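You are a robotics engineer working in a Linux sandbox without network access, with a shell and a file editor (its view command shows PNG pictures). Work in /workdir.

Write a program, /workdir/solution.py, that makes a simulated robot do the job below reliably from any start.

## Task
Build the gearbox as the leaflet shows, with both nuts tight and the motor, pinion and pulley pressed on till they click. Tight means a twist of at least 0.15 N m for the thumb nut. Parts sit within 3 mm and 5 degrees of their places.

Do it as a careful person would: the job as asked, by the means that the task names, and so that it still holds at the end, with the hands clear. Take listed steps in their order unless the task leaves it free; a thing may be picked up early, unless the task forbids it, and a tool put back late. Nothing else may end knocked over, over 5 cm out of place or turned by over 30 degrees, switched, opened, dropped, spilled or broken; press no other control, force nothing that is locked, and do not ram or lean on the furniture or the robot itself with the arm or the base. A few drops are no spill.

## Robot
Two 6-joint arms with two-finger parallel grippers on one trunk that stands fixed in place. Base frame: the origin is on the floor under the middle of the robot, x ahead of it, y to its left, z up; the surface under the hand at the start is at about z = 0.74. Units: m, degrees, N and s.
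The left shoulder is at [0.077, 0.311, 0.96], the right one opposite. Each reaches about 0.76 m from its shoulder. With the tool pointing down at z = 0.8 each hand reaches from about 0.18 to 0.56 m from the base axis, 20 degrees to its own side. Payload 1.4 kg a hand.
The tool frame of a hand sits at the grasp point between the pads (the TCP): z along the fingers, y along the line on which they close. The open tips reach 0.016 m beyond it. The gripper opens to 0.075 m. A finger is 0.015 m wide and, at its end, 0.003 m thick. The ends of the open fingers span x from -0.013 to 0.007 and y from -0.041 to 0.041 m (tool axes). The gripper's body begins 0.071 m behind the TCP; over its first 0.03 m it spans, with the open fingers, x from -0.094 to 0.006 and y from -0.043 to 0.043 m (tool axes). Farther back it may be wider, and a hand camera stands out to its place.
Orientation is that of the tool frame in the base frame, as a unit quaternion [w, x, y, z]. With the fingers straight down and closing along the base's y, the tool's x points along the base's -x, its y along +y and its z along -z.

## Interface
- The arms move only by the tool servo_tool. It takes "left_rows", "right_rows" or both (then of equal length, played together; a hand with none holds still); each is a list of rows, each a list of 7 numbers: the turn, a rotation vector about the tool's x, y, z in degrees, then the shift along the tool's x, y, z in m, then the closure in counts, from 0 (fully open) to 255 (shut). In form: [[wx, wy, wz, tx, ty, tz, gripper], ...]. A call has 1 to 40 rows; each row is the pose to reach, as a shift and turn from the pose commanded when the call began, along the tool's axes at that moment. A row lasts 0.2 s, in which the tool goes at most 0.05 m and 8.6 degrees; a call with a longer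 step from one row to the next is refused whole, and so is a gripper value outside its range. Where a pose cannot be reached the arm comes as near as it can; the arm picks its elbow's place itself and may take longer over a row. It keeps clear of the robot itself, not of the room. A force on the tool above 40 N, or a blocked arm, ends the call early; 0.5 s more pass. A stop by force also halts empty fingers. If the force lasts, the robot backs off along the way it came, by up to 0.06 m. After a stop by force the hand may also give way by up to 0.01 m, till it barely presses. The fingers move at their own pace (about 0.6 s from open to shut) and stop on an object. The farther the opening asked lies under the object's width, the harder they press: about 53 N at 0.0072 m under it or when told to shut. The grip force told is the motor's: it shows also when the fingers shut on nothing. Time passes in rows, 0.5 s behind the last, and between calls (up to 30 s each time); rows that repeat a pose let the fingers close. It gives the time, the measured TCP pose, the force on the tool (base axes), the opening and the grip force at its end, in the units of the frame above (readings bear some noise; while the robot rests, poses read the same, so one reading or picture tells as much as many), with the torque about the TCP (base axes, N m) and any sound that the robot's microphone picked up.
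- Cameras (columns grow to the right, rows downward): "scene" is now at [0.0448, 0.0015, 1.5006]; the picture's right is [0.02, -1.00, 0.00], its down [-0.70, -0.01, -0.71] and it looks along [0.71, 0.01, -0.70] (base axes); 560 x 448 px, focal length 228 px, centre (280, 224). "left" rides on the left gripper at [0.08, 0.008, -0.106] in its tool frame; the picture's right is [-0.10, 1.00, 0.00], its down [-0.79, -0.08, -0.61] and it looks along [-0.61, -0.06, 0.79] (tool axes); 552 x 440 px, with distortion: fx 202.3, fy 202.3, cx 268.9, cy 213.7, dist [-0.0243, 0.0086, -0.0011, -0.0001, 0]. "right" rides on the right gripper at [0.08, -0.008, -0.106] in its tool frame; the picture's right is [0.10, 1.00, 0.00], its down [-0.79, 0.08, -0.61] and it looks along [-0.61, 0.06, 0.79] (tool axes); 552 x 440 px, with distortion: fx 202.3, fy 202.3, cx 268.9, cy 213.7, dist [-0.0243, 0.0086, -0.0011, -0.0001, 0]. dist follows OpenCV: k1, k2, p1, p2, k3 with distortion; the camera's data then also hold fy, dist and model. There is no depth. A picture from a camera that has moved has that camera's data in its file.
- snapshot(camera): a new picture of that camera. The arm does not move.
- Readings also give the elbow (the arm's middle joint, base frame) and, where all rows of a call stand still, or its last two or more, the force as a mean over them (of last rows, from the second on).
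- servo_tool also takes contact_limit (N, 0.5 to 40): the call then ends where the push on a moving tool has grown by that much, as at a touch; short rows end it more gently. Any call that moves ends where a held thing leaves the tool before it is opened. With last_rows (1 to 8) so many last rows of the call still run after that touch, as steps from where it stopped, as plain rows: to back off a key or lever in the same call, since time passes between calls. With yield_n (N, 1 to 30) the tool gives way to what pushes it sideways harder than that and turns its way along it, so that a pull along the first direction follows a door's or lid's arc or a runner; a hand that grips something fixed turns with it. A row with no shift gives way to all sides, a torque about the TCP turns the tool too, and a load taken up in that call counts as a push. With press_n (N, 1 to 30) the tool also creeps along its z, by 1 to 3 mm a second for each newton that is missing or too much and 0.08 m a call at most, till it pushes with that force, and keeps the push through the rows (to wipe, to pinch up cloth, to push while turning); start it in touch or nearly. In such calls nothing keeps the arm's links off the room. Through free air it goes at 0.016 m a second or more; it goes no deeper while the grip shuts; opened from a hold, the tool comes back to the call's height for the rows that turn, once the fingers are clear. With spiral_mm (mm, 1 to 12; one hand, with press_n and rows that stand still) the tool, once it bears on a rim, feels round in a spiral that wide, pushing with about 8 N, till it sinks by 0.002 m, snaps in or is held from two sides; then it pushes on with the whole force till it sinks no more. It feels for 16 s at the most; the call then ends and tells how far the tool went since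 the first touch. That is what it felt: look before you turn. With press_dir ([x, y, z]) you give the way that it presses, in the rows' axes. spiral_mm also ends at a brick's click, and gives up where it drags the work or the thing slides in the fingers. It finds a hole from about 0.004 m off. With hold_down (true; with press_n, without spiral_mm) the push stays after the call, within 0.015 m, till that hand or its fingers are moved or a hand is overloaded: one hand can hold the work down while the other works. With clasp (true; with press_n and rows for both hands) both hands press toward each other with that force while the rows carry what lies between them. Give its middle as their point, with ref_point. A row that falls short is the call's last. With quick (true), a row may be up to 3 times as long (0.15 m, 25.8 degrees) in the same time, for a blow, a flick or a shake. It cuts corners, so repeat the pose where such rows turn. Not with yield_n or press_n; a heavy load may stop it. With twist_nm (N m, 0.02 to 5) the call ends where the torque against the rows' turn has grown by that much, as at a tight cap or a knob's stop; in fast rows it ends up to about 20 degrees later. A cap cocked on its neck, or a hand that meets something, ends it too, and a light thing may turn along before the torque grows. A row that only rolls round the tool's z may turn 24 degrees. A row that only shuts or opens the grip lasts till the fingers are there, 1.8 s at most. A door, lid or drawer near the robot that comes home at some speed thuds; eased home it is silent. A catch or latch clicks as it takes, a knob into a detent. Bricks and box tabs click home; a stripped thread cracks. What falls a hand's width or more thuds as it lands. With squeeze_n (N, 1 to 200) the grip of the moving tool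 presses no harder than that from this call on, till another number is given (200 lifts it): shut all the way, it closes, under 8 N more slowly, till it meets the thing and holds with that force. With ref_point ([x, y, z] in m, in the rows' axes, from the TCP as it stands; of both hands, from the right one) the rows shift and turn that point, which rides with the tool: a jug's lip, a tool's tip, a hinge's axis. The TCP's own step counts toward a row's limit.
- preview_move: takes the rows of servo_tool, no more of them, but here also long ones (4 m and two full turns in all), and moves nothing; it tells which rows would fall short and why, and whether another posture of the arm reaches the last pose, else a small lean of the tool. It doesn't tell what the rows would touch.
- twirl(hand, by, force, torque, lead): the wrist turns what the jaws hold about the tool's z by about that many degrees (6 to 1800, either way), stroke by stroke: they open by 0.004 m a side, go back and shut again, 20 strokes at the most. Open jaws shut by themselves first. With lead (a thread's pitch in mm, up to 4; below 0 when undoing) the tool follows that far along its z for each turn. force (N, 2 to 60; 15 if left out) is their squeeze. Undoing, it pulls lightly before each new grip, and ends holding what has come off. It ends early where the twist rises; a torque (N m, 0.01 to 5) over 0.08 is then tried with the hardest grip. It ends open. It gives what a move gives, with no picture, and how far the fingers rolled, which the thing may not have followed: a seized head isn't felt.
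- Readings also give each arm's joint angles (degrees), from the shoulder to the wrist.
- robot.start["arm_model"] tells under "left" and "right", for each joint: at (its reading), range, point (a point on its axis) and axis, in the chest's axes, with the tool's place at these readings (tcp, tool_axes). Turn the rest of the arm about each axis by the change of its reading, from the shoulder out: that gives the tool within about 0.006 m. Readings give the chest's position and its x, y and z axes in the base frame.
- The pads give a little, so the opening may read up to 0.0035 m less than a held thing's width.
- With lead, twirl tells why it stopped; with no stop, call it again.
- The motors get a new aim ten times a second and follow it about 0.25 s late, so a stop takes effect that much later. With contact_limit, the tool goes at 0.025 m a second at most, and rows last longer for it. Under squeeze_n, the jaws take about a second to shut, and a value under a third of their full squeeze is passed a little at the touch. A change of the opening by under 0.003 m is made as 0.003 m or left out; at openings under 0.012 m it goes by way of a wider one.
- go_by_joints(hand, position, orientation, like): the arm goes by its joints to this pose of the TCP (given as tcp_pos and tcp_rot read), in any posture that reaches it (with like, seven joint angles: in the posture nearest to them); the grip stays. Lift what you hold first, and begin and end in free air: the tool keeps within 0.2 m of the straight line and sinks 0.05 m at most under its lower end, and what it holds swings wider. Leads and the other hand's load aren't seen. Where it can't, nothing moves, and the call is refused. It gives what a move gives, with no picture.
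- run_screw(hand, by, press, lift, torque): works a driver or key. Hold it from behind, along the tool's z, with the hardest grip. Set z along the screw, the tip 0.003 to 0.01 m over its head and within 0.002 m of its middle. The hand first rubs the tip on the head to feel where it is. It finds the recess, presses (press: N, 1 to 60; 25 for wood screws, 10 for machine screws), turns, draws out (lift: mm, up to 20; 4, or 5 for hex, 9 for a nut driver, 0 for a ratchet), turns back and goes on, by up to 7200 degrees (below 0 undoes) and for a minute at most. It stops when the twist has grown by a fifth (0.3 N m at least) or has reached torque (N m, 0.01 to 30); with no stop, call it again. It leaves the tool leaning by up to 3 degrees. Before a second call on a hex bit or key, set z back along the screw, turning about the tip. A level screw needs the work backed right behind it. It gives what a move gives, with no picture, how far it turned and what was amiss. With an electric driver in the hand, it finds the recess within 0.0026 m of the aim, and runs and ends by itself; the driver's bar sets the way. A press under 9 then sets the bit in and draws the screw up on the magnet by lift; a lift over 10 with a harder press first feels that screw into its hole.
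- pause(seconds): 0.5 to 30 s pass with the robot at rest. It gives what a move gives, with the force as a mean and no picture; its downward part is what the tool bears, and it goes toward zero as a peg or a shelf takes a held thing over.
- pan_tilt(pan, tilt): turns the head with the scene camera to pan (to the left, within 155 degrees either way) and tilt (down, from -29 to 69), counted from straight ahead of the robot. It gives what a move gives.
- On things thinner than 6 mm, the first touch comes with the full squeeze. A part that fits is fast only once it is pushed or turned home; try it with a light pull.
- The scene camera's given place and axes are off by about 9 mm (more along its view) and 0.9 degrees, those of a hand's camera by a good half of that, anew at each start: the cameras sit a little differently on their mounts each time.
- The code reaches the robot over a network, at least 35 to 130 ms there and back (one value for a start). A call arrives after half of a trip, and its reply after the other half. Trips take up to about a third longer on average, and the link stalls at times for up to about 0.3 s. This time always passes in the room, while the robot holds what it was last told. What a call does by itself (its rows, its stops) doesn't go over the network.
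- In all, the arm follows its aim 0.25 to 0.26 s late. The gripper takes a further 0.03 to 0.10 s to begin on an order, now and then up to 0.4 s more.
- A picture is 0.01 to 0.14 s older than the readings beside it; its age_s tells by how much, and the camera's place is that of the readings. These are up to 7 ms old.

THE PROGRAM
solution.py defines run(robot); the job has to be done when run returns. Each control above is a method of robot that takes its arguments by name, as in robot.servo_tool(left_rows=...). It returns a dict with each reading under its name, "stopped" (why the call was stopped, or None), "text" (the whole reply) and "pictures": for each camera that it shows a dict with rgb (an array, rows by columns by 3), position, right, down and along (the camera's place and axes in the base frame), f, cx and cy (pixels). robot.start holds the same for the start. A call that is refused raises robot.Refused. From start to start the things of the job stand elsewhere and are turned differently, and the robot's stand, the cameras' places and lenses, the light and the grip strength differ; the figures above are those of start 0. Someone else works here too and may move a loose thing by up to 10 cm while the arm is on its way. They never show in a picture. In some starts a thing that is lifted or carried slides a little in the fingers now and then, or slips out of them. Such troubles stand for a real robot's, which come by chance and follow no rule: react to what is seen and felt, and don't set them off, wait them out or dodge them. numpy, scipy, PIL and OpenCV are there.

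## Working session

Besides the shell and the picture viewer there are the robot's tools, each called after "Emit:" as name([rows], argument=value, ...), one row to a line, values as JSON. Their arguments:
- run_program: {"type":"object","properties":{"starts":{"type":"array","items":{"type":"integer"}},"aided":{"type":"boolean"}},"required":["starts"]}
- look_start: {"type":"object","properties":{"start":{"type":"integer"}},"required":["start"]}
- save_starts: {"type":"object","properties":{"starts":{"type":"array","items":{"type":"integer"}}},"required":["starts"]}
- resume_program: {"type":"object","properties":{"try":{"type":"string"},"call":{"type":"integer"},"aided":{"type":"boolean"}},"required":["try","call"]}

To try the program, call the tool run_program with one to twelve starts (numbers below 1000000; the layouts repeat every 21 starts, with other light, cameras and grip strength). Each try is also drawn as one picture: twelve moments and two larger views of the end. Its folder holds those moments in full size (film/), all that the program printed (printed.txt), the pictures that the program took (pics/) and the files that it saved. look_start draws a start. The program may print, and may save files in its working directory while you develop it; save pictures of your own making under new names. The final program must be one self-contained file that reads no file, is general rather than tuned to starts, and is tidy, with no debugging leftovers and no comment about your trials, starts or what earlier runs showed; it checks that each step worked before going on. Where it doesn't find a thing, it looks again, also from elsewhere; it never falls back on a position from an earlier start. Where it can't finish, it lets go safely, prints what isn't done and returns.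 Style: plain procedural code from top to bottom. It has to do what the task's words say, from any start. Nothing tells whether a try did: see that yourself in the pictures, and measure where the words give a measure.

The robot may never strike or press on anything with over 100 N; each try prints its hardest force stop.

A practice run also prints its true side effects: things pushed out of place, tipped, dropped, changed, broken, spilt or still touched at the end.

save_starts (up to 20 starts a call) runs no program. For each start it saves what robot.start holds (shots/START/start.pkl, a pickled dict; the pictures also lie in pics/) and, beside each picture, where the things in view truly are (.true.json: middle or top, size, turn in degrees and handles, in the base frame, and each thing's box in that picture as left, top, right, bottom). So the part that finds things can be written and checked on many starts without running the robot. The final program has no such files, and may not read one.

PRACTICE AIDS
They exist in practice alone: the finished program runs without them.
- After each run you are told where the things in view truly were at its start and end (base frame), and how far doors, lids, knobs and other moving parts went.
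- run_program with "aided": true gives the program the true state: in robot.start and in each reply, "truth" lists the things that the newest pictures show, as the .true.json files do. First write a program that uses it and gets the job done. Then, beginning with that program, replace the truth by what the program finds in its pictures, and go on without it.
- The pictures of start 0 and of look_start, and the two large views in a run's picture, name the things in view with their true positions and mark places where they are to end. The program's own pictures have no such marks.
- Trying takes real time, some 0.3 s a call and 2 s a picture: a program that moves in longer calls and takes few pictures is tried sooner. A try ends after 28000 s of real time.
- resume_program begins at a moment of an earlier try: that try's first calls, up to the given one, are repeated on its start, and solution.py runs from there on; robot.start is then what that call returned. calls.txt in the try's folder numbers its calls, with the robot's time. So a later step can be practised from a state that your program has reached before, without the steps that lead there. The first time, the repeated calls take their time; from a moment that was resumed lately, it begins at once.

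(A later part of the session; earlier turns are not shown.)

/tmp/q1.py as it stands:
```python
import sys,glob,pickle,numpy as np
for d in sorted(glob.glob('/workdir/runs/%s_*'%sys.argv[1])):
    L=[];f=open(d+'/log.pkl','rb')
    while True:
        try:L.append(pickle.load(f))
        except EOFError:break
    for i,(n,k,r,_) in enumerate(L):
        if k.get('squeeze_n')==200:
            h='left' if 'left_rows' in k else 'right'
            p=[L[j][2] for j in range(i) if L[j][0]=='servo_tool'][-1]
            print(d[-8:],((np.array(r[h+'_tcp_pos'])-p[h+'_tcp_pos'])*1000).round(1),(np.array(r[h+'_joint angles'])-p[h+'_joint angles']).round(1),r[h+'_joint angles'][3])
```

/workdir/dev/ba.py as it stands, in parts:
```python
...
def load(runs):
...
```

Emit:
run_program(starts=[35,56,77,52,73,94,69,54,63,65,68,37], aided=true)

```text
start 35: the program ran to its end; ended at 73 s after 39 calls; force stops 0; side effects: gbx bridge is still touched; picture: runs/022_start35/film.png
truly, at the start (base frame, m): white double gear middle [0.547, 0.27, 0.772], turned -90.0 degrees; yellow double gear middle [0.629, 0.27, 0.772], turned -90.0 degrees; blue double gear middle [0.465, 0.27, 0.772], turned -90.0 degrees; red output gear middle [0.465, -0.22, 0.79], turned -90.0 degrees; long spacer middle [0.575, 0.19, 0.774], turned -90.0 degrees; short spacer middle [0.635, 0.19, 0.77], turned -90.0 degrees; pillar sleeve middle [0.575, -0.145, 0.785], turned -90.0 degrees; pillar sleeve middle [0.635, -0.145, 0.785], turned -90.0 degrees; bridge bar middle [0.65, 0.027, 0.777], turned -90.0 degrees; gearbox motor middle [0.455, 0.19, 0.782], turned -90.0 degrees; pinion gear middle [0.515, 0.19, 0.778], turned -90.0 degrees; thumb nut middle [0.455,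 -0.145, 0.772], turned -90.0 degrees; thumb nut middle [0.515, -0.145, 0.772], turned -90.0 degrees; output pulley middle [0.56, -0.22, 0.771], turned -90.0 degrees
truly, at the end (base frame, m): white double gear middle [0.547, 0.27, 0.772], turned -90.0 degrees; yellow double gear middle [0.629, 0.27, 0.772], turned -90.0 degrees; blue double gear middle [0.465, 0.27, 0.772], turned -90.0 degrees; red output gear middle [0.465, -0.22, 0.79], turned -90.0 degrees; long spacer middle [0.575, 0.19, 0.774], turned -90.0 degrees; short spacer middle [0.635, 0.19, 0.77], turned -90.0 degrees; bridge bar middle [0.545, 0.027, 0.834], turned -90.0 degrees; gearbox motor middle [0.455, 0.19, 0.782], turned -90.0 degrees; pinion gear middle [0.515, 0.19, 0.778], turned -90.0 degrees; thumb nut middle [0.455, -0.145, 0.772], turned -90.0 degrees; thumb nut middle [0.515, -0.145, 0.772], turned -90.0 degrees; output pulley middle [0.56, -0.22, 0.771], turned -90.0 degrees; gearbox plate middle [0.545, 0.028, 0.797], turned -90.0 degrees; gearbox board middle [0.55, 0.025, 0.759], turned -90.0 degrees; gearbox leaflet middle [0.812, 0.015, 0.873], turned -89.0 degrees

start 56: the program ran to its end; ended at 89 s after 54 calls; force stops 0; side effects: gbx bridge is still touched; picture: runs/022_start56/film.png
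truly, at the start (base frame, m): white double gear middle [0.547, 0.27, 0.772], turned -90.0 degrees; yellow double gear middle [0.629, 0.27, 0.772], turned -90.0 degrees; blue double gear middle [0.465, 0.27, 0.772], turned -90.0 degrees; red output gear middle [0.465, -0.22, 0.79], turned -90.0 degrees; long spacer middle [0.575, 0.19, 0.774], turned -90.0 degrees; pillar sleeve middle [0.575, -0.145, 0.785], turned -90.0 degrees; pillar sleeve middle [0.635, -0.145, 0.785], turned -90.0 degrees; bridge bar middle [0.65, 0.027, 0.777], turned -90.0 degrees; gearbox motor middle [0.455, 0.19, 0.782], turned -90.0 degrees; pinion gear middle [0.515, 0.19, 0.778], turned -90.0 degrees; thumb nut middle [0.455, -0.145, 0.772], turned -90.0 degrees; thumb nut middle [0.515, -0.145, 0.772], turned -90.0 degrees; output pulley middle [0.56, -0.22, 0.771], turned -90.0 degrees; gearbox plate middle [0.545, 0.028, 0.797], turned -90.0 degrees; gearbox board middle [0.55, 0.025, 0.759], turned -90.0 degrees
truly, at the end (base frame, m): white double gear middle [0.547, 0.27, 0.772], turned -90.0 degrees; yellow double gear middle [0.629, 0.27, 0.772], turned -90.0 degrees; blue double gear middle [0.465, 0.27, 0.772], turned -90.0 degrees; red output gear middle [0.465, -0.22, 0.79], turned -90.0 degrees; pillar sleeve middle [0.575, -0.145, 0.785], turned -90.0 degrees; pillar sleeve middle [0.635, -0.145, 0.785], turned -90.0 degrees; bridge bar middle [0.543, 0.028, 0.832], turned -90.0 degrees; gearbox motor middle [0.455, 0.19, 0.782], turned -90.0 degrees; thumb nut middle [0.455, -0.145, 0.772], turned -90.0 degrees; thumb nut middle [0.515, -0.145, 0.772], turned -90.0 degrees; output pulley middle [0.56, -0.22, 0.771], turned -90.0 degrees; gearbox plate middle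 [0.544, 0.027, 0.797], turned -90.0 degrees; gearbox board middle [0.55, 0.025, 0.759], turned -90.0 degrees; gearbox leaflet middle [0.812, 0.015, 0.873], turned -89.0 degrees

start 77: the program ran to its end; ended at 68 s after 38 calls; force stops 0; side effects: gbx bridge is still touched; picture: runs/022_start77/film.png
truly, at the start (base frame, m): white double gear middle [0.547, 0.27, 0.772], turned -90.0 degrees; yellow double gear middle [0.629, 0.27, 0.772], turned -90.0 degrees; blue double gear middle [0.465, 0.27, 0.772], turned -90.0 degrees; red output gear middle [0.465, -0.22, 0.79], turned -90.0 degrees; long spacer middle [0.575, 0.19, 0.774], turned -90.0 degrees; pillar sleeve middle [0.575, -0.145, 0.785], turned -90.0 degrees; pillar sleeve middle [0.635, -0.145, 0.785], turned -90.0 degrees; bridge bar middle [0.65, 0.028, 0.777], turned -90.0 degrees; gearbox motor middle [0.455, 0.19, 0.782], turned -90.0 degrees; pinion gear middle [0.515, 0.19, 0.778], turned -90.0 degrees; thumb nut middle [0.455, -0.145, 0.772], turned -90.0 degrees; thumb nut middle [0.515, -0.145, 0.772], turned -90.0 degrees; output pulley middle [0.56, -0.22, 0.771], turned -90.0 degrees; gearbox plate middle [0.545, 0.028, 0.797], turned -90.0 degrees; gearbox board middle [0.55, 0.025, 0.759], turned -90.0 degrees
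truly, at the end (base frame, m): white double gear middle [0.547, 0.27, 0.772], turned -90.0 degrees; yellow double gear middle [0.629, 0.27, 0.772], turned -90.0 degrees; blue double gear middle [0.465, 0.27, 0.772], turned -90.0 degrees; red output gear middle [0.465, -0.22, 0.79], turned -90.0 degrees; long spacer middle [0.575, 0.19, 0.774], turned -90.0 degrees; short spacer middle [0.635, 0.19, 0.77], turned -90.0 degrees; pillar sleeve middle [0.575, -0.145, 0.785], turned -90.0 degrees; bridge bar middle [0.546, 0.026, 0.834], turned -90.0 degrees; gearbox motor middle [0.455, 0.19, 0.782], turned -90.0 degrees; pinion gear middle [0.515, 0.19, 0.778], turned -90.0 degrees; thumb nut middle [0.455, -0.145, 0.772], turned -90.0 degrees; thumb nut middle [0.515, -0.145, 0.772], turned -90.0 degrees; output pulley middle [0.56, -0.22, 0.771], turned -90.0 degrees; gearbox plate middle [0.545, 0.028, 0.797], turned -90.0 degrees; gearbox board middle [0.55, 0.025, 0.759], turned -90.0 degrees; gearbox leaflet middle [0.812, 0.015, 0.873], turned -89.0 degrees

start 52: the program ran to its end; ended at 64 s after 33 calls; force stops 0; side effects: gbx bridge is still touched; picture: runs/022_start52/film.png
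truly, at the start (base frame, m): white double gear middle [0.547, 0.27, 0.772], turned -90.0 degrees; yellow double gear middle [0.629, 0.27, 0.772], turned -90.0 degrees; blue double gear middle [0.465, 0.27, 0.772], turned -90.0 degrees; red output gear middle [0.465, -0.22, 0.79], turned -90.0 degrees; long spacer middle [0.575, 0.19, 0.774], turned -90.0 degrees; short spacer middle [0.635, 0.19, 0.77], turned -90.0 degrees; pillar sleeve middle [0.575, -0.145, 0.785], turned -90.0 degrees; pillar sleeve middle [0.635, -0.145, 0.785], turned -90.0 degrees; bridge bar middle [0.65, 0.028, 0.777], turned -90.0 degrees; gearbox motor middle [0.455, 0.19, 0.782], turned -90.0 degrees; pinion gear middle [0.515, 0.19, 0.778], turned -90.0 degrees; thumb nut middle [0.455, -0.145, 0.772], turned -90.0 degrees; thumb nut middle [0.515, -0.145, 0.772], turned -90.0 degrees; output pulley middle [0.56, -0.22, 0.771], turned -90.0 degrees
truly, at the end (base frame, m): white double gear middle [0.547, 0.27, 0.772], turned -90.0 degrees; yellow double gear middle [0.629, 0.27, 0.772], turned -90.0 degrees; blue double gear middle [0.465, 0.27, 0.772], turned -90.0 degrees; red output gear middle [0.465, -0.22, 0.79], turned -90.0 degrees; long spacer middle [0.575, 0.19, 0.774], turned -90.0 degrees; short spacer middle [0.635, 0.19, 0.77], turned -90.0 degrees; pillar sleeve middle [0.575, -0.145, 0.785], turned -90.0 degrees; pillar sleeve middle [0.635, -0.145, 0.785], turned -90.0 degrees; bridge bar middle [0.545, 0.028, 0.837], turned -90.0 degrees; gearbox motor middle [0.455, 0.19, 0.782], turned -90.0 degrees; thumb nut middle [0.455, -0.145, 0.772], turned -90.0 degrees; thumb nut middle [0.515, -0.145, 0.772], turned -90.0 degrees; output pulley middle [0.56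, -0.22, 0.771], turned -90.0 degrees; gearbox plate middle [0.545, 0.028, 0.797], turned -90.0 degrees; gearbox board middle [0.55, 0.025, 0.759], turned -90.0 degrees; gearbox leaflet middle [0.837, 0.018, 0.873], turned -90.0 degrees

start 73: the program ran to its end; ended at 68 s after 36 calls; force stops 0; side effects: gbx bridge is still touched; picture: runs/022_start73/film.png
truly, at the start (base frame, m): white double gear middle [0.547, 0.27, 0.772], turned -90.0 degrees; yellow double gear middle [0.629, 0.27, 0.772], turned -90.0 degrees; blue double gear middle [0.465, 0.27, 0.772], turned -90.0 degrees; red output gear middle [0.465, -0.22, 0.79], turned -90.0 degrees; long spacer middle [0.575, 0.19, 0.774], turned -90.0 degrees; short spacer middle [0.635, 0.19, 0.77], turned -90.0 degrees; pillar sleeve middle [0.575, -0.145, 0.785], turned -90.0 degrees; pillar sleeve middle [0.635, -0.145, 0.785], turned -90.0 degrees; bridge bar middle [0.65, 0.027, 0.777], turned -90.0 degrees; gearbox motor middle [0.455, 0.19, 0.782], turned -90.0 degrees; pinion gear middle [0.515, 0.19, 0.778], turned -90.0 degrees; thumb nut middle [0.455, -0.145, 0.772], turned -90.0 degrees; thumb nut middle [0.515, -0.145, 0.772], turned -90.0 degrees; output pulley middle [0.56, -0.22, 0.771], turned -90.0 degrees
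truly, at the end (base frame, m): white double gear middle [0.547, 0.27, 0.772], turned -90.0 degrees; yellow double gear middle [0.629, 0.27, 0.772], turned -90.0 degrees; blue double gear middle [0.465, 0.27, 0.772], turned -90.0 degrees; red output gear middle [0.465, -0.22, 0.79], turned -90.0 degrees; pillar sleeve middle [0.575, -0.145, 0.785], turned -90.0 degrees; pillar sleeve middle [0.635, -0.145, 0.785], turned -90.0 degrees; bridge bar middle [0.545, 0.027, 0.836], turned -90.0 degrees; gearbox motor middle [0.455, 0.19, 0.782], turned -90.0 degrees; thumb nut middle [0.455, -0.145, 0.772], turned -90.0 degrees; thumb nut middle [0.515, -0.145, 0.772], turned -90.0 degrees; output pulley middle [0.56, -0.22, 0.771], turned -90.0 degrees; gearbox plate middle [0.545, 0.027, 0.797], turned -90.0 degrees; gearbox board middle [0.55, 0.025, 0.759], turned -90.0 degrees; gearbox leaflet middle [0.837, 0.017, 0.873], turned -90.0 degrees

start 94: the program ran to its end; ended at 68 s after 36 calls; force stops 0; side effects: gbx bridge is still touched; picture: runs/022_start94/film.png
truly, at the start (base frame, m): white double gear middle [0.547, 0.27, 0.772], turned -90.0 degrees; yellow double gear middle [0.629, 0.27, 0.772], turned -90.0 degrees; blue double gear middle [0.465, 0.27, 0.772], turned -90.0 degrees; red output gear middle [0.465, -0.22, 0.79], turned -90.0 degrees; long spacer middle [0.575, 0.19, 0.774], turned -90.0 degrees; short spacer middle [0.635, 0.19, 0.77], turned -90.0 degrees; pillar sleeve middle [0.575, -0.145, 0.785], turned -90.0 degrees; pillar sleeve middle [0.635, -0.145, 0.785], turned -90.0 degrees; bridge bar middle [0.65, 0.027, 0.777], turned -90.0 degrees; gearbox motor middle [0.455, 0.19, 0.782], turned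 -90.0 degrees; pinion gear middle [0.515, 0.19, 0.778], turned -90.0 degrees; thumb nut middle [0.455, -0.145, 0.772], turned -90.0 degrees; thumb nut middle [0.515, -0.145, 0.772], turned -90.0 degrees; output pulley middle [0.56, -0.22, 0.771], turned -90.0 degrees
truly, at the end (base frame, m): white double gear middle [0.547, 0.27, 0.772], turned -90.0 degrees; yellow double gear middle [0.629, 0.27, 0.772], turned -90.0 degrees; blue double gear middle [0.465, 0.27, 0.772], turned -90.0 degrees; red output gear middle [0.465, -0.22, 0.79], turned -90.0 degrees; pillar sleeve middle [0.575, -0.145, 0.785], turned -90.0 degrees; pillar sleeve middle [0.635, -0.145, 0.785], turned -90.0 degrees; bridge bar middle [0.545, 0.028, 0.833], turned -90.0 degrees; gearbox motor middle [0.455, 0.19, 0.782], turned -90.0 degrees; thumb nut middle [0.455, -0.145, 0.772], turned -90.0 degrees; thumb nut middle [0.515, -0.145, 0.772], turned -90.0 degrees; output pulley middle [0.56, -0.22, 0.771], turned -90.0 degrees; gearbox plate middle [0.545, 0.027, 0.797], turned -90.0 degrees; gearbox board middle [0.55, 0.025, 0.759], turned -90.0 degrees; gearbox leaflet middle [0.837, 0.017, 0.873], turned -90.0 degrees

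start 69: the program ran to its end; ended at 71 s after 34 calls; force stops 0; side effects: gbx bridge is still touched; picture: runs/022_start69/film.png
truly, at the start (base frame, m): white double gear middle [0.547, 0.27, 0.772], turned -90.0 degrees; yellow double gear middle [0.629, 0.27, 0.772], turned -90.0 degrees; blue double gear middle [0.465, 0.27, 0.772], turned -90.0 degrees; red output gear middle [0.465, -0.22, 0.79], turned -90.0 degrees; long spacer middle [0.575, 0.19, 0.774], turned -90.0 degrees; pillar sleeve middle [0.575, -0.145, 0.785], turned -90.0 degrees; pillar sleeve middle [0.635, -0.145, 0.785], turned -90.0 degrees; bridge bar middle [0.65, 0.027, 0.777], turned -90.0 degrees; gearbox motor middle [0.455, 0.19, 0.782], turned -90.0 degrees; pinion gear middle [0.515, 0.19, 0.778], turned -90.0 degrees; thumb nut middle [0.455, -0.145, 0.772], turned -90.0 degrees; thumb nut middle [0.515, -0.145, 0.772], turned -90.0 degrees; output pulley middle [0.56, -0.22, 0.771], turned -90.0 degrees; gearbox plate middle [0.545, 0.028, 0.797], turned -90.0 degrees; gearbox board middle [0.55, 0.025, 0.759], turned -90.0 degrees
truly, at the end (base frame, m): white double gear middle [0.547, 0.27, 0.772], turned -90.0 degrees; yellow double gear middle [0.629, 0.27, 0.772], turned -90.0 degrees; blue double gear middle [0.465, 0.27, 0.772], turned -90.0 degrees; red output gear middle [0.465, -0.22, 0.79], turned -90.0 degrees; long spacer middle [0.575, 0.19, 0.774], turned -90.0 degrees; short spacer middle [0.635, 0.19, 0.77], turned -90.0 degrees; pillar sleeve middle [0.575, -0.145, 0.785], turned -90.0 degrees; pillar sleeve middle [0.635, -0.145, 0.785], turned -90.0 degrees; bridge bar middle [0.545, 0.028, 0.837], turned -90.0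 degrees; gearbox motor middle [0.455, 0.19, 0.782], turned -90.0 degrees; pinion gear middle [0.515, 0.19, 0.778], turned -90.0 degrees; thumb nut middle [0.455, -0.145, 0.772], turned -90.0 degrees; thumb nut middle [0.515, -0.145, 0.772], turned -90.0 degrees; output pulley middle [0.56, -0.22, 0.771], turned -90.0 degrees; gearbox plate middle [0.545, 0.028, 0.797], turned -90.0 degrees; gearbox board middle [0.55, 0.025, 0.759], turned -90.0 degrees

start 54: the program ran to its end; ended at 69 s after 38 calls; force stops 0; side effects: gbx bridge is still touched; picture: runs/022_start54/film.png
truly, at the start (base frame, m): white double gear middle [0.547, 0.27, 0.772], turned -90.0 degrees; yellow double gear middle [0.629, 0.27, 0.772], turned -90.0 degrees; blue double gear middle [0.465, 0.27, 0.772], turned -90.0 degrees; red output gear middle [0.465, -0.22, 0.79], turned -90.0 degrees; long spacer middle [0.575, 0.19, 0.774], turned -90.0 degrees; short spacer middle [0.635, 0.19, 0.77], turned -90.0 degrees; pillar sleeve middle [0.575, -0.145, 0.785], turned -90.0 degrees; pillar sleeve middle [0.635, -0.145, 0.785], turned -90.0 degrees; bridge bar middle [0.65, 0.027, 0.777], turned -90.0 degrees; gearbox motor middle [0.455, 0.19, 0.782], turned -90.0 degrees; pinion gear middle [0.515, 0.19, 0.778], turned -90.0 degrees; thumb nut middle [0.455, -0.145, 0.772], turned -90.0 degrees; thumb nut middle [0.515, -0.145, 0.772], turned -90.0 degrees; output pulley middle [0.56, -0.22, 0.771], turned -90.0 degrees
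truly, at the end (base frame, m): white double gear middle [0.547, 0.27, 0.772], turned -90.0 degrees; yellow double gear middle [0.629, 0.27, 0.772], turned -90.0 degrees; blue double gear middle [0.465, 0.27, 0.772], turned -90.0 degrees; red output gear middle [0.465, -0.22, 0.79], turned -90.0 degrees; pillar sleeve middle [0.575, -0.145, 0.785], turned -90.0 degrees; pillar sleeve middle [0.635, -0.145, 0.785], turned -90.0 degrees; bridge bar middle [0.545, 0.028, 0.834], turned -90.0 degrees; gearbox motor middle [0.455, 0.19, 0.782], turned -90.0 degrees; thumb nut middle [0.455, -0.145, 0.772], turned -90.0 degrees; thumb nut middle [0.515, -0.145, 0.772], turned -90.0 degrees; output pulley middle [0.56, -0.22, 0.771], turned -90.0 degrees; gearbox plate middle [0.545, 0.027, 0.797], turned -90.0 degrees; gearbox board middle [0.55, 0.025, 0.759], turned -90.0 degrees; gearbox leaflet middle [0.834, 0.039, 0.873], turned -90.0 degrees

start 63: the program ran to its end; ended at 80 s after 46 calls; force stops 0; side effects: gbx bridge is still touched; picture: runs/022_start63/film.png
truly, at the start (base frame, m): white double gear middle [0.547, 0.27, 0.772], turned -90.0 degrees; yellow double gear middle [0.629, 0.27, 0.772], turned -90.0 degrees; blue double gear middle [0.465, 0.27, 0.772], turned -90.0 degrees; red output gear middle [0.465, -0.22, 0.79], turned -90.0 degrees; long spacer middle [0.575, 0.19, 0.774], turned -90.0 degrees; short spacer middle [0.635, 0.19, 0.77], turned -90.0 degrees; pillar sleeve middle [0.575, -0.145, 0.785], turned -90.0 degrees; pillar sleeve middle [0.635, -0.145, 0.785], turned -90.0 degrees; bridge bar middle [0.65, 0.028, 0.777], turned -90.0 degrees; gearbox motor middle [0.455, 0.19, 0.782], turned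 -90.0 degrees; pinion gear middle [0.515, 0.19, 0.778], turned -90.0 degrees; thumb nut middle [0.455, -0.145, 0.772], turned -90.0 degrees; thumb nut middle [0.515, -0.145, 0.772], turned -90.0 degrees; output pulley middle [0.56, -0.22, 0.771], turned -90.0 degrees
truly, at the end (base frame, m): white double gear middle [0.547, 0.27, 0.772], turned -90.0 degrees; yellow double gear middle [0.629, 0.27, 0.772], turned -90.0 degrees; blue double gear middle [0.465, 0.27, 0.772], turned -90.0 degrees; red output gear middle [0.465, -0.22, 0.79], turned -90.0 degrees; long spacer middle [0.575, 0.19, 0.774], turned -90.0 degrees; short spacer middle [0.635, 0.19, 0.77], turned -90.0 degrees; pillar sleeve middle [0.575, -0.145, 0.785], turned -90.0 degrees; bridge bar middle [0.545, 0.028, 0.837], turned -90.0 degrees; gearbox motor middle [0.455, 0.19, 0.782], turned -90.0 degrees; pinion gear middle [0.515, 0.19, 0.778], turned -90.0 degrees; thumb nut middle [0.455, -0.145, 0.772], turned -90.0 degrees; thumb nut middle [0.515, -0.145, 0.772], turned -90.0 degrees; output pulley middle [0.56, -0.22, 0.771], turned -90.0 degrees; gearbox plate middle [0.545, 0.028, 0.797], turned -90.0 degrees; gearbox board middle [0.55, 0.025, 0.759], turned -90.0 degrees; gearbox leaflet middle [0.816, 0.083, 0.873], turned -89.0 degrees

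start 65: the program ran to its end; ended at 66 s after 36 calls; force stops 0; side effects: gbx bridge is still touched; picture: runs/022_start65/film.png
truly, at the start (base frame, m): white double gear middle [0.547, 0.27, 0.772], turned -90.0 degrees; yellow double gear middle [0.629, 0.27, 0.772], turned -90.0 degrees; blue double gear middle [0.465, 0.27, 0.772], turned -90.0 degrees; red output gear middle [0.465, -0.22, 0.79], turned -90.0 degrees; long spacer middle [0.575, 0.19, 0.774], turned -90.0 degrees; short spacer middle [0.635, 0.19, 0.77], turned -90.0 degrees; pillar sleeve middle [0.575, -0.145, 0.785], turned -90.0 degrees; pillar sleeve middle [0.635, -0.145, 0.785], turned -90.0 degrees; bridge bar middle [0.65, 0.027, 0.777], turned -90.0 degrees; gearbox motor middle [0.455, 0.19, 0.782], turned -90.0 degrees; pinion gear middle [0.515, 0.19, 0.778], turned -90.0 degrees; thumb nut middle [0.455, -0.145, 0.772], turned -90.0 degrees; thumb nut middle [0.515, -0.145, 0.772], turned -90.0 degrees; output pulley middle [0.56, -0.22, 0.771], turned -90.0 degrees
truly, at the end (base frame, m): white double gear middle [0.547, 0.27, 0.772], turned -90.0 degrees; yellow double gear middle [0.629, 0.27, 0.772], turned -90.0 degrees; blue double gear middle [0.465, 0.27, 0.772], turned -90.0 degrees; red output gear middle [0.465, -0.22, 0.79], turned -90.0 degrees; long spacer middle [0.575, 0.19, 0.774], turned -90.0 degrees; short spacer middle [0.635, 0.19, 0.77], turned -90.0 degrees; pillar sleeve middle [0.575, -0.145, 0.785], turned -90.0 degrees; bridge bar middle [0.543, 0.03, 0.835], turned -90.0 degrees; gearbox motor middle [0.455, 0.19, 0.782], turned -90.0 degrees; pinion gear middle [0.515, 0.19, 0.778], turned -90.0 degrees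; thumb nut middle [0.455, -0.145, 0.772], turned -90.0 degrees; thumb nut middle [0.515, -0.145, 0.772], turned -90.0 degrees; output pulley middle [0.56, -0.22, 0.771], turned -90.0 degrees; gearbox plate middle [0.545, 0.027, 0.797], turned -90.0 degrees; gearbox board middle [0.55, 0.025, 0.759], turned -90.0 degrees; gearbox leaflet middle [0.818, 0.078, 0.873], turned -89.0 degrees

start 68: the program ran to its end; ended at 68 s after 37 calls; force stops 0; side effects: gbx bridge is still touched; picture: runs/022_start68/film.png
truly, at the start (base frame, m): white double gear middle [0.547, 0.27, 0.772], turned -90.0 degrees; yellow double gear middle [0.629, 0.27, 0.772], turned -90.0 degrees; blue double gear middle [0.465, 0.27, 0.772], turned -90.0 degrees; red output gear middle [0.465, -0.22, 0.79], turned -90.0 degrees; long spacer middle [0.575, 0.19, 0.774], turned -90.0 degrees; short spacer middle [0.635, 0.19, 0.77], turned -90.0 degrees; pillar sleeve middle [0.575, -0.145, 0.785], turned -90.0 degrees; pillar sleeve middle [0.635, -0.145, 0.785], turned -90.0 degrees; bridge bar middle [0.65, 0.028, 0.777], turned -90.0 degrees; gearbox motor middle [0.455, 0.19, 0.782], turned -90.0 degrees; pinion gear middle [0.515, 0.19, 0.778], turned -90.0 degrees; thumb nut middle [0.455, -0.145, 0.772], turned -90.0 degrees; thumb nut middle [0.515, -0.145, 0.772], turned -90.0 degrees; output pulley middle [0.56, -0.22, 0.771], turned -90.0 degrees
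truly, at the end (base frame, m): white double gear middle [0.547, 0.27, 0.772], turned -90.0 degrees; yellow double gear middle [0.629, 0.27, 0.772], turned -90.0 degrees; blue double gear middle [0.465, 0.27, 0.772], turned -90.0 degrees; red output gear middle [0.465, -0.22, 0.79], turned -90.0 degrees; long spacer middle [0.575, 0.19, 0.774], turned -90.0 degrees; short spacer middle [0.635, 0.19, 0.77], turned -90.0 degrees; pillar sleeve middle [0.575, -0.145, 0.785], turned -90.0 degrees; bridge bar middle [0.546, 0.028, 0.836], turned -90.0 degrees; gearbox motor middle [0.455, 0.19, 0.782], turned -90.0 degrees; pinion gear middle [0.515, 0.19, 0.778], turned -90.0 degrees; thumb nut middle [0.455, -0.145, 0.772], turned -90.0 degrees; thumb nut middle [0.515, -0.145, 0.772], turned -90.0 degrees; output pulley middle [0.56, -0.22, 0.771], turned -90.0 degrees; gearbox plate middle [0.545, 0.028, 0.797], turned -90.0 degrees; gearbox board middle [0.55, 0.025, 0.759], turned -90.0 degrees; gearbox leaflet middle [0.834, 0.0, 0.873], turned -90.0 degrees

start 37: the program ran to its end; ended at 62 s after 33 calls; force stops 0; side effects: gbx bridge is still touched; gbx bridge does not stay where it was left; picture: runs/022_start37/film.png
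truly, at the start (base frame, m): white double gear middle [0.547, 0.27, 0.772], turned -90.0 degrees; yellow double gear middle [0.629, 0.27, 0.772], turned -90.0 degrees; blue double gear middle [0.465, 0.27, 0.772], turned -90.0 degrees; red output gear middle [0.465, -0.22, 0.79], turned -90.0 degrees; long spacer middle [0.575, 0.19, 0.774], turned -90.0 degrees; pillar sleeve middle [0.575, -0.145, 0.785], turned -90.0 degrees; pillar sleeve middle [0.635, -0.145, 0.785], turned -90.0 degrees; bridge bar middle [0.65, 0.027, 0.777], turned -90.0 degrees; gearbox motor middle [0.455, 0.19, 0.782], turned -90.0 degrees; pinion gear middle [0.515, 0.19, 0.778], turned -90.0 degrees; thumb nut middle [0.455, -0.145, 0.772], turned -90.0 degrees; thumb nut middle [0.515, -0.145, 0.772], turned -90.0 degrees; output pulley middle [0.56, -0.22, 0.771], turned -90.0 degrees; gearbox plate middle [0.545, 0.028, 0.797], turned -90.0 degrees; gearbox board middle [0.55, 0.025, 0.759], turned -90.0 degrees
truly, at the end (base frame, m): white double gear middle [0.547, 0.27, 0.772], turned -90.0 degrees; yellow double gear middle [0.629, 0.27, 0.772], turned -90.0 degrees; blue double gear middle [0.465, 0.27, 0.772], turned -90.0 degrees; red output gear middle [0.465, -0.22, 0.79], turned -90.0 degrees; pillar sleeve middle [0.575, -0.145, 0.785], turned -90.0 degrees; pillar sleeve middle [0.635, -0.145, 0.785], turned -90.0 degrees; bridge bar middle [0.545, 0.027, 0.836], turned -90.0 degrees; gearbox motor middle [0.455, 0.19, 0.782], turned -90.0 degrees; thumb nut middle [0.455, -0.145, 0.772], turned -90.0 degrees; thumb nut middle [0.515, -0.145, 0.772], turned -90.0 degrees; output pulley middle [0.56, -0.22, 0.771], turned -90.0 degrees; gearbox plate middle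 [0.545, 0.028, 0.797], turned -90.0 degrees; gearbox board middle [0.55, 0.025, 0.759], turned -90.0 degrees; gearbox leaflet middle [0.832, -0.07, 0.873], turned -88.0 degrees
```

```bash
cd /workdir; for r in runs/022_*; do echo == $r; grep -h "PLAN\|pick\|held\|refit\|STOP\|failed" $r/dev.txt | sed 's/, \[[^]]*\])/)/g; s/[()'"'"']//g; s/in hand.*err/err/' | cut -c1-190; done; python3 /tmp/q1.py 022
```

```text
== runs/022_start35
[15 23 39] PLAN right [-12.05 -24.26  -3.66] -10.000000000000002
[24 54 78] pick [100.1    2.74   9.96] off [-1.26 -0.96  0.4 ]
[27 58 94]    held [[0.92, 186.0]] [ 99.92   0.6  -23.71] tilt [-7.79  1.72] yaw -14.5 err [-0.43  0.2  -0.21] tilt 8 yaw -105.0
[30 61 106]    held [[0.93, 176.0], [1.0, 50.0]] [-0.85 -5.96 17.64] tilt [0.31 0.89] yaw -0.6 err [ 0.16 -0.39  0.17] tilt 1 yaw -91.0
[35 67 124]    held [[0.96, 178.0], [1.0, 54.0]] [-1.26  0.01 16.46] tilt [-0.09 -0.19] yaw 0.3 err [-0.27 -0.46 -0.01] tilt 0 yaw -90.0
[40 72 142]    held [[0.91, 186.0], [0.93, 54.0]] [ 0.25 -0.39 18.75] tilt [0.14 0.14] yaw -0.4 err [0.25 0.17 0.27] tilt 1 yaw -90.0
== runs/022_start37
[15 23 42] PLAN left [-6.  0. -4.] 10.000000000000002
[21 48 70] pick [100.38   2.65   9.87] off [-0.73 -1.39  1.19]
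[24 51 80]    held [[0.92, 239.0]] [ 99.34  -2.78 -22.83] tilt [-1.61 -0.25] yaw 14.1 err [ 0.2   0.67 -0.3 ] tilt 2 yaw -76.0
[27 55 90]    held [[0.92, 239.0], [0.93, 53.0]] [ 1.13  3.74 20.32] tilt [ 0.12 -0.8 ] yaw 0.4 err [ 0.08  0.19 -0.15] tilt 1 yaw -90.0
[32 61 107]    held [[0.92, 241.0], [0.89, 60.0]] [ 0.32 -0.81 20.24] tilt [-0.3   0.41] yaw -0.1 err [ 0.26 -0.3  -0.24] tilt 0 yaw -90.0
[34 61 112]    held [[0.92, 240.0], [0.94, 61.0]] [ 0.27 -0.83 20.15] tilt [-0.24  0.42] yaw -0.1 err [ 0.2  -0.32 -0.33] tilt 0 yaw -90.0
== runs/022_start52
[15 23 51] PLAN left [-12.05  24.26  -3.66] 10.000000000000002
[22 51 85] pick [100.19   2.54   9.92] off [ 0.77 -1.54  0.58]
[25 54 102]    held [[0.96, 171.0]] [100.02   0.08 -24.2 ] tilt [ 0.02 -0.69] yaw 14.9 err [-0.06 -0.45  0.32] tilt 1 yaw -75.0
[28 58 111]    held [[0.9, 162.0], [0.99, 106.0]] [ 1.29  4.03 19.07] tilt [ 0.15 -0.73] yaw 0.2 err [ 0.23 -0.51  0.6 ] tilt 1 yaw -90.0
[32 62 122]    held [[0.89, 163.0], [0.99, 107.0]] [ 0.45 -0.02 21.27] tilt [-0.2   0.02] yaw -0.1 err [ 0.38 -0.52 -0.21] tilt 0 yaw -90.0
[34 62 126]    held [[0.91, 162.0], [0.97, 107.0]] [ 0.39 -0.05 21.15] tilt [-0.23  0.02] yaw -0.0 err [ 0.31 -0.55 -0.33] tilt 0 yaw -90.0
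== runs/022_start54
[15 22 48] PLAN left [-12.05  24.26  -3.66] 10.000000000000002
[24 53 89] pick [100.29   2.81   9.93] off [ 1.4  -0.55  1.02]
[27 56 107]    held [[0.95, 158.0]] [ 98.7   -2.58 -25.59] tilt [-3.   -1.09] yaw 14.8 err [-0.55 -0.12 -0.07] tilt 5 yaw -75.0
[30 60 116]    held [[0.88, 157.0], [0.96, 52.0]] [ 0.44  5.13 18.86] tilt [-0.68 -0.37] yaw 0.7 err [ 0.3  -0.36  0.38] tilt 1 yaw -89.0
[35 65 130]    held [[0.87, 156.0], [0.95, 63.0]] [ 0.51 -0.64 23.4 ] tilt [-1.16  0.22] yaw -0.6 err [ 0.36 -0.1  -0.07] tilt 1 yaw -90.0
[39 69 140]    held [[0.86, 162.0], [1.0, 61.0]] [ 0.1   0.3  18.86] tilt [-0.7   0.07] yaw -0.3 err [-0.02 -0.16  0.38] tilt 1 yaw -90.0
== runs/022_start56
[13 19 22]    look failed left 0.02
[17 24 53] PLAN left [-12.05  24.26  -3.66] 10.000000000000002
[21 46 78]    look failed left 0.02
[25 52 85]    look failed left 0.02
[33 63 132] pick [100.13   2.77   9.93] off [ 7.33 -2.    2.48]
[36 66 144]    look failed left 0.02
[38 68 148]    held [[0.91, 158.0]] [ 90.49   4.16 -19.24] tilt [-0.55 -0.49] yaw 13.7 err [0.44 0.71 0.28] tilt 1 yaw -76.0
[40 73 160]    look failed left 0.02
[42 74 168]    look failed left 0.5
[45 78 178]    held [[0.9, 154.0], [0.98, 66.0]] [18.22  0.65 34.58] tilt [-2.62 -1.09] yaw 0.2 err [1.04 0.17 0.11] tilt 3 yaw -90.0
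[50 83 191]    held [[0.89, 154.0], [0.72, 61.0]] [-2.72 -2.24 19.57] tilt [-0.1  -0.23] yaw -0.4 err [ 0.19 -0.69  0.1 ] tilt 0 yaw -90.0
[55 89 202]    held [[0.93, 153.0], [0.89, 55.0]] [-1.89  0.77 16.82] tilt [ 0.49 -0.17] yaw 0.2 err [0.02 0.32 0.34] tilt 1 yaw -90.0
== runs/022_start63
[11 14 19]    look failed right 0.02
[17 25 34]    look failed right 0.02
[19 26 51] PLAN right [-12.05 -24.26  -3.66] -10.000000000000002
[23 48 74]    look failed right 0.02
[25 50 83]    look failed right 0.5
[31 61 101] pick [100.12   2.65  10.06] off [0.7  0.07 0.71]
[34 64 118]    held [[0.86, 196.0]] [ 99.02  -0.19 -24.03] tilt [-2.01  0.93] yaw -14.0 err [-0.23 -1.55  0.5 ] tilt 2 yaw -104.0
[37 67 129]    held [[0.91, 192.0], [0.92, 47.0]] [ 2.05 -2.46 18.91] tilt [-0.28  0.55] yaw -0.5 err [-0.13 -0.81  0.44] tilt 1 yaw -90.0
[42 73 142]    held [[0.89, 191.0], [0.89, 52.0]] [-1.59 -0.4  19.67] tilt [-0.05  0.09] yaw 0.1 err [-0.76 -0.77  0.2 ] tilt 1 yaw -90.0
[47 79 157]    held [[0.89, 193.0], [0.35, 49.0]] [ 0.39  0.44 22.35] tilt [-0.04 -0.03] yaw -0.2 err [0.23 0.07 0.87] tilt 1 yaw -90.0
== runs/022_start65
[15 22 49] PLAN right [-12.05 -24.26  -3.66] -10.000000000000002
[23 51 81] pick [99.96  2.58 10.04] off [-1.61  0.84  0.54]
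[26 54 95]    held [[0.95, 174.0]] [ 98.13   1.49 -20.53] tilt [-0.85  0.5 ] yaw -13.9 err [-0.05  0.1  -0.01] tilt 1 yaw -104.0
[29 58 104]    held [[0.97, 174.0], [0.9, 51.0]] [-1.27 -4.07 19.65] tilt [0.12 0.52] yaw -0.2 err [-0.39 -0.46  0.17] tilt 1 yaw -90.0
[33 62 112]    held [[0.96, 176.0], [0.94, 54.0]] [-0.2   0.41 22.81] tilt [-0.09 -0.05] yaw 0.1 err [-0.32 -0.    0.33] tilt 0 yaw -90.0
[37 65 121]    held [[0.97, 174.0], [0.95, 56.0]] [-1.59  2.54 19.54] tilt [0.1  0.13] yaw 0.2 err [0.3  0.13 0.07] tilt 0 yaw -90.0
== runs/022_start68
[15 22 39] PLAN right [-12.05 -24.26  -3.66] -10.000000000000002
[22 50 65] pick [100.08   2.58  10.03] off [0.58 1.38 0.65]
[25 53 82]    held [[0.94, 206.0]] [100.18  -0.18 -25.18] tilt [-1.01  0.78] yaw -13.2 err [ 0.09 -0.66  0.35] tilt 1 yaw -103.0
[28 57 92]    held [[0.94, 202.0], [0.93, 51.0]] [ 0.18 -4.91 17.97] tilt [0.26 0.73] yaw -0.7 err [ 0.15 -0.37  0.49] tilt 1 yaw -91.0
[33 62 104]    held [[0.96, 202.0], [0.93, 55.0]] [-0.19  0.48 22.78] tilt [-0.4  -0.19] yaw -0.0 err [-0.24 -0.02  0.31] tilt 0 yaw -90.0
[38 68 116]    held [[0.93, 201.0], [0.97, 56.0]] [ 0.55  0.03 20.39] tilt [-0.05  0.12] yaw 0.0 err [-0.49 -0.44 -0.09] tilt 0 yaw -90.0
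== runs/022_start69
[15 23 52] PLAN right [-12.05 -24.26  -3.66] -10.000000000000002
[22 50 83] pick [100.22   2.79   9.95] off [0.22 1.74 0.81]
[25 54 106]    refit right, bridge 0.57 228 [0.67, 0.32, 0.34, 0.37, 0.45, 0.46, 0.38, 0.57, 0.54, 0.48, 0.42, 0.56, 0.56, 0.86, 0.61, 0.49, 0.92, 0.68, 0.52, 0.89, 0.68, 0.44]
[25 54 106]    held [[0.44, 212.0]] [ 98.74   0.99 -27.93] tilt [-2.68  1.06] yaw -11.8 err [ 0.57 -0.47  0.59] tilt 4 yaw -102.0
[28 64 123]    held [[0.88, 214.0], [0.99, 63.0]] [-1.16 -3.81 18.29] tilt [-0.94  1.03] yaw -0.5 err [-0.25 -0.28 -0.19] tilt 1 yaw -90.0
[33 70 133]    held [[0.81, 212.0], [0.95, 69.0]] [ 0.22  0.62 21.89] tilt [-0.54  0.03] yaw -0.1 err [0.16 0.1  0.41] tilt 0 yaw -90.0
[35 70 136]    held [[0.84, 209.0], [0.96, 68.0]] [ 0.11  0.48 21.8 ] tilt [-0.54  0.07] yaw -0.0 err [ 0.05 -0.03  0.33] tilt 0 yaw -90.0
== runs/022_start73
[15 23 51] PLAN left [-12.05  24.26  -3.66] 10.000000000000002
[23 52 92] pick [100.3    2.5    9.72] off [ 0.05 -0.2   0.59]
[26 55 105]    held [[0.9, 157.0]] [ 99.57  -1.08 -24.24] tilt [-1.73 -0.8 ] yaw 14.2 err [0.47 0.37 0.29] tilt 2 yaw -76.0
[29 59 115]    held [[0.91, 158.0], [0.99, 53.0]] [ 0.97  3.82 17.53] tilt [-0.27 -0.85] yaw 0.5 err [-0.06  0.27  0.05] tilt 1 yaw -90.0
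[33 63 125]    held [[0.88, 156.0], [0.94, 62.0]] [ 0.71  0.73 19.24] tilt [ 0.11 -0.13] yaw -0.1 err [ 0.7   0.23 -0.24] tilt 0 yaw -90.0
[37 67 135]    held [[0.9, 157.0], [0.92, 63.0]] [ 0.36  0.04 20.92] tilt [-0.5   0.07] yaw 0.0 err [0.32 0.56 0.44] tilt 0 yaw -90.0
== runs/022_start77
[15 22 39] PLAN right [-12.05 -24.26  -3.66] -10.000000000000002
[24 51 73] pick [100.11   2.6    9.99] off [1.29 0.69 0.26]
[27 55 90]    held [[0.94, 180.0]] [ 99.56   0.23 -27.71] tilt [-0.65  0.79] yaw -13.8 err [-0.56 -1.18  0.81] tilt 1 yaw -104.0
[30 59 105]    held [[0.93, 177.0], [0.99, 52.0]] [-0.66 -4.74 16.84] tilt [0.65 0.4 ] yaw -0.6 err [ 0.28 -0.16  0.37] tilt 1 yaw -91.0
[35 64 119]    held [[0.95, 177.0], [0.94, 55.0]] [ 0.41  0.78 22.68] tilt [-0.42 -0.06] yaw 0.0 err [ 0.32 -0.66  0.21] tilt 0 yaw -90.0
[39 68 127]    held [[0.95, 178.0], [0.96, 54.0]] [ 0.56 -1.54 18.81] tilt [0.13 0.14] yaw -0.2 err [-0.5   0.03  0.34] tilt 0 yaw -90.0
== runs/022_start94
[15 23 53] PLAN left [-12.05  24.26  -3.66] 10.000000000000002
[23 52 92] pick [100.3    2.64   9.86] off [0.54 0.27 0.44]
[26 56 108]    held [[0.96, 162.0]] [ 99.6   -1.3  -23.82] tilt [-2.69 -0.85] yaw 13.6 err [ 0.4   0.17 -0.3 ] tilt 4 yaw -76.0
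[29 60 118]    held [[0.94, 158.0], [1.0, 52.0]] [-0.88  4.35 17.03] tilt [-1.12 -0.52] yaw 0.3 err [ 0.   -0.14 -0.44] tilt 1 yaw -90.0
[33 64 132]    held [[0.89, 157.0], [0.94, 60.0]] [ 0.3  -0.99 20.75] tilt [-0.59 -0.09] yaw -0.2 err [0.21 0.55 0.27] tilt 0 yaw -90.0
[37 68 143]    held [[0.87, 154.0], [0.97, 56.0]] [-0.15  0.65 17.6 ] tilt [-0.12 -0.09] yaw -0.1 err [-0.21  0.2   0.12] tilt 0 yaw -90.0
_start35 [2.9 0.7 2.2] [-0.1  0.1  0.  -0.4 -0.4 -0.2 -0.2] 38.6
_start37 [ 3.  -1.1  2.1] [ 0.  -0.1  0.   0.1 -0.9 -0.2 -0.2] 41.7
_start52 [ 3.7 -0.8  1.7] [-0.1 -0.1  0.   0.4 -1.4 -0.2 -0.1] 42.4
_start54 [1.4 0.  1.3] [-0.1  0.1  0.  -0.3 -0.1 -0.2 -0.1] 47.8
_start56 [ 1.1 -0.4 -0.9] [ 0.   0.5  0.  -0.9  0.2  0.1 -0.2] 27.9
_start63 [2.1 0.4 1. ] [-0.1  0.2  0.  -0.4 -0.2 -0.1 -0.1] 54.5
_start65 [ 2.1  1.2 -0.7] [ 0.   0.   0.   0.5 -1.5 -0.1 -0.1] 47.2
_start68 [3.9 1.  2.5] [-0.1  0.1  0.   0.  -1.3 -0.2 -0.2] 46.4
_start69 [3.7 2.1 4.2] [-0.1  0.4  0.  -1.2  0.  -0.3  0. ] 43.4
_start73 [ 2.4 -1.2  1.3] [ 0.1  0.1  0.  -0.2 -0.5 -0.1 -0.1] 42.9
_start77 [3.4 1.  0.7] [-0.2  0.4  0.  -0.5 -0.8 -0.6 -0.5] 36.3
_start94 [ 3.6 -1.3  1.8] [-0.1 -0.2  0.   0.5 -1.5 -0.2 -0.1] 42.5
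```

```bash
cd /workdir; grep -v seek runs/022_start56/dev.txt | cut -c1-170 | head -70; cat > /tmp/q6.py <<'E'
import sys,glob,pickle,numpy as np
np.set_printoptions(precision=1,suppress=True,linewidth=200)
d=glob.glob('/workdir/runs/%s'%sys.argv[1])[0];h=sys.argv[4]
L=[];f=open(d+'/log.pkl','rb')
while True:
    try:L.append(pickle.load(f))
    except EOFError:break
for i in range(int(sys.argv[2]),int(sys.argv[3])):
    n,k,r,aim=L[i]
    if h+'_tcp_pos' in r: print(i,n[:5],len(k.get(h+'_rows',[])),r['clock'],np.array(r[h+'_tcp_pos'])*1000,np.array(r[h+'_joint angles']),np.degrees(L[min(i+1,len(L)-1)][3][h]),r[h+'_ft_force'])
E
python3 /tmp/q6.py 022_start56 17 36 left
```

```text
[9 13 13]       fit left 0.02 0.78 2.7 [1. 1.]
[11 15 17]       fit right 0.02 0.78 0.6 [1.   0.92]
[13 19 22]       fit left 0.02 0.44 1.8 []
[13 19 22]    look failed left 0.02
[15 20 25]       fit left 0.02 0.41 1.5 []
[15 20 25]       fit left 0.5 0.77 1.3 []
[17 24 53]    plan value 22.6
[17 24 53] PLAN left [-12.05  24.26  -3.66] 10.000000000000002
[17 24 53] ===== bridge left tilt 49 -75.99999999999999 -90 True
[18 43 71]    watch (array([ -37.71, -184.49,  106.29]), np.float64(-35.0))
[21 46 78]       fit left 0.02 0.81 5.5 []
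[21 46 78]    look failed left 0.02
[23 48 81]       fit left 0.02 0.81 5.4 []
[23 48 81]       fit left 0.5 0.82 2.5 []
[25 52 85]       fit left 0.02 0.31 2.3 []
[25 52 85]    look failed left 0.02
[27 53 96]       fit left 0.02 0.33 2.8 []
[27 53 96]       fit left 0.5 0.71 1.8 []
[27 53 96]    settle [ 2.39  2.25 -1.02] [-0.    0.34  0.23]
[28 55 105]    settle [-1.21  0.05  7.72] [ 0.14 -0.78 -0.07]
[29 57 111]    settle [-2.43  1.1  -4.53] [0.61 0.21 0.39]
[30 59 115]    settle [ -9.5    1.24 -10.02] [ 0.6   1.44 -0.06]
[31 60 118]    settle [-5.74  0.47 -3.43] [ 0.46  0.26 -0.11]
[33 63 132] pick [100.13   2.77   9.93] off [ 7.33 -2.    2.48]
[34 64 140] gap 21.5 54.9
[36 66 144]       fit left 0.02 0.14 1.5 []
[36 66 144]    look failed left 0.02
[38 68 147]       fit left 0.02 0.12 1.4 []
[38 68 148]       fit left 0.5 0.29 2.6 []
[38 68 148]       fit left 0.5 0.73 4.2 []
[38 68 148]    held [[0.91, 158.0]] [ 90.49   4.16 -19.24] tilt [-0.55 -0.49] yaw 13.7 in hand [-12.51  -0.42  30.5 ] 48.7 err [0.44 0.71 0.28] tilt 1 yaw -76.0
[39 73 158]    watch (array([ -37.71, -184.49,  106.29]), np.float64(-35.0))
[40 73 160]       fit left 0.02 0.08 1.0 []
[40 73 160]    look failed left 0.02
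[42 74 166]       fit left 0.02 0.11 1.1 []
[42 74 166]       fit left 0.5 0.12 3.4 []
[42 74 167]       fit left 0.5 0.12 3.3 []
[42 74 167]       fit left 0.5 0.13 3.0 []
[42 74 167]       fit left 0.5 0.11 5.6 []
[42 74 168]       fit left 0.5 0.12 3.4 []
[42 74 168]    look failed left 0.5
[44 78 176]       fit left 1 0.80 0.7 []
[45 78 178]    held [[0.9, 154.0], [0.98, 66.0]] [18.22  0.65 34.58] tilt [-2.62 -1.09] yaw 0.2 in hand [-12.65  -0.42  30.79] 49.2 err [1.04 0.17 0.11] tilt 3 yaw -90.0
[45 78 178]    settle [-18.22  -0.65 -14.58] [-1.08  2.62 -0.21]
[46 80 181]    settle [ 1.83 -1.05  3.49] [ 0.04 -0.64  0.05]
[47 82 185]    settle [ 1.1  -1.22  3.49] [-0.01 -0.2   0.02]
[50 83 191]    held [[0.89, 154.0], [0.72, 61.0]] [-2.72 -2.24 19.57] tilt [-0.1  -0.23] yaw -0.4 in hand [-12.7   -0.77  31.54] 49.4 err [ 0.19 -0.69  0.1 ] tilt 0 yaw -
[50 83 191]    settle [2.72 2.24 0.43] [-0.23  0.1   0.35]
[51 86 194]    settle [ 3.45 -0.78  4.49] [ 0.02 -0.8   0.18]
[52 87 198]    settle [ 0.74 -1.67  3.72] [-0.37 -0.64 -0.12]
[55 89 202]    held [[0.93, 153.0], [0.89, 55.0]] [-1.89  0.77 16.82] tilt [ 0.49 -0.17] yaw 0.2 in hand [-12.55  -0.62  31.04] 49.2 err [0.02 0.32 0.34] tilt 1 yaw -90.0
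17 servo 26 43.0 [643.   52.7 840.8] [ 16.9  67.4   0.   40.6  36.1  54.8 -54.8] [ 17.2  69.5  40.   37.5  54.7 -54.8] [-10.5, 2.2, 1.4]
18 servo 0 46.1 [637.   54.7 826.2] [ 16.9  68.6   0.   40.6  37.2  54.8 -54.8] [ 17.2  69.5  40.   37.5  54.7 -54.8] [-10.8, 3.2, 0.3]
21 pause 0 48.0 [637.   54.6 826.3] [ 16.9  68.7   0.   40.5  37.2  54.8 -54.8] [ 17.2  69.5  40.   37.5  54.7 -54.8] [-11.3, 1.9, -0.2]
23 servo 10 51.5 [647.2  55.6 780.8] [ 16.3  78.5   0.   30.9  38.   53.6 -55.3] [ 16.1  79.   31.9  37.3  52.9 -55.6] [6.7, -2.2, -0.7]
25 pause 0 53.0 [646.2  55.6 779.6] [ 16.3  78.4   0.   31.4  37.7  53.5 -55.3] [ 16.1  79.   31.9  37.3  52.9 -55.6] [-1.2, -0.3, 1.1]
27 servo 5 55.4 [647.6  57.7 770.5] [ 16.   82.7   0.   24.5  41.4  53.2 -55.2] [ 15.8  81.2  26.8  39.8  52.8 -55.6] [9.7, -2.9, -2.0]
28 servo 5 57.0 [647.1  56.8 782.1] [ 16.   79.4   0.   29.   39.4  52.8 -55.5] [ 15.8  79.   29.8  38.4  53.  -55.8] [-2.4, 1.4, 0.2]
29 servo 5 58.6 [653.4  56.5 787.1] [ 16.   80.1   0.   26.6  39.7  53.4 -55.3] [ 15.8  80.   28.2  39.   53.3 -55.7] [5.0, -1.4, 0.5]
30 servo 5 60.2 [649.7  57.3 780.8] [ 16.   80.8   0.   26.4  40.5  53.3 -55.3] [ 15.8  80.3  28.6  39.3  53.3 -55.7] [4.9, -0.2, 0.5]
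31 servo 5 61.8 [650.2  55.7 779.9] [ 16.   80.4   0.   27.5  39.2  52.7 -55.4] [ 15.8  80.2  29.   39.2  53.3 -55.8] [8.5, -2.5, 0.1]
32 servo 2 62.8 [651.   55.6 779.7] [ 16.   80.    0.   28.8  38.   52.6 -55.4] [ 15.8  80.4  29.2  38.8  53.3 -55.8] [1.1, -0.9, 1.3]
33 servo 2 64.2 [652.1  55.2 778.8] [ 16.   80.5   0.   27.9  38.2  52.7 -55.6] [ 15.8  80.4  29.2  38.8  53.3 -55.8] [9.9, -2.4, 0.0]
34 servo 7 66.2 [650.   57.2 798.5] [ 15.9  80.2   0.   23.5  43.9  52.8 -55.8] [ 15.8  79.   23.7  43.3  52.9 -55.8] [7.8, -1.8, -2.1]
```

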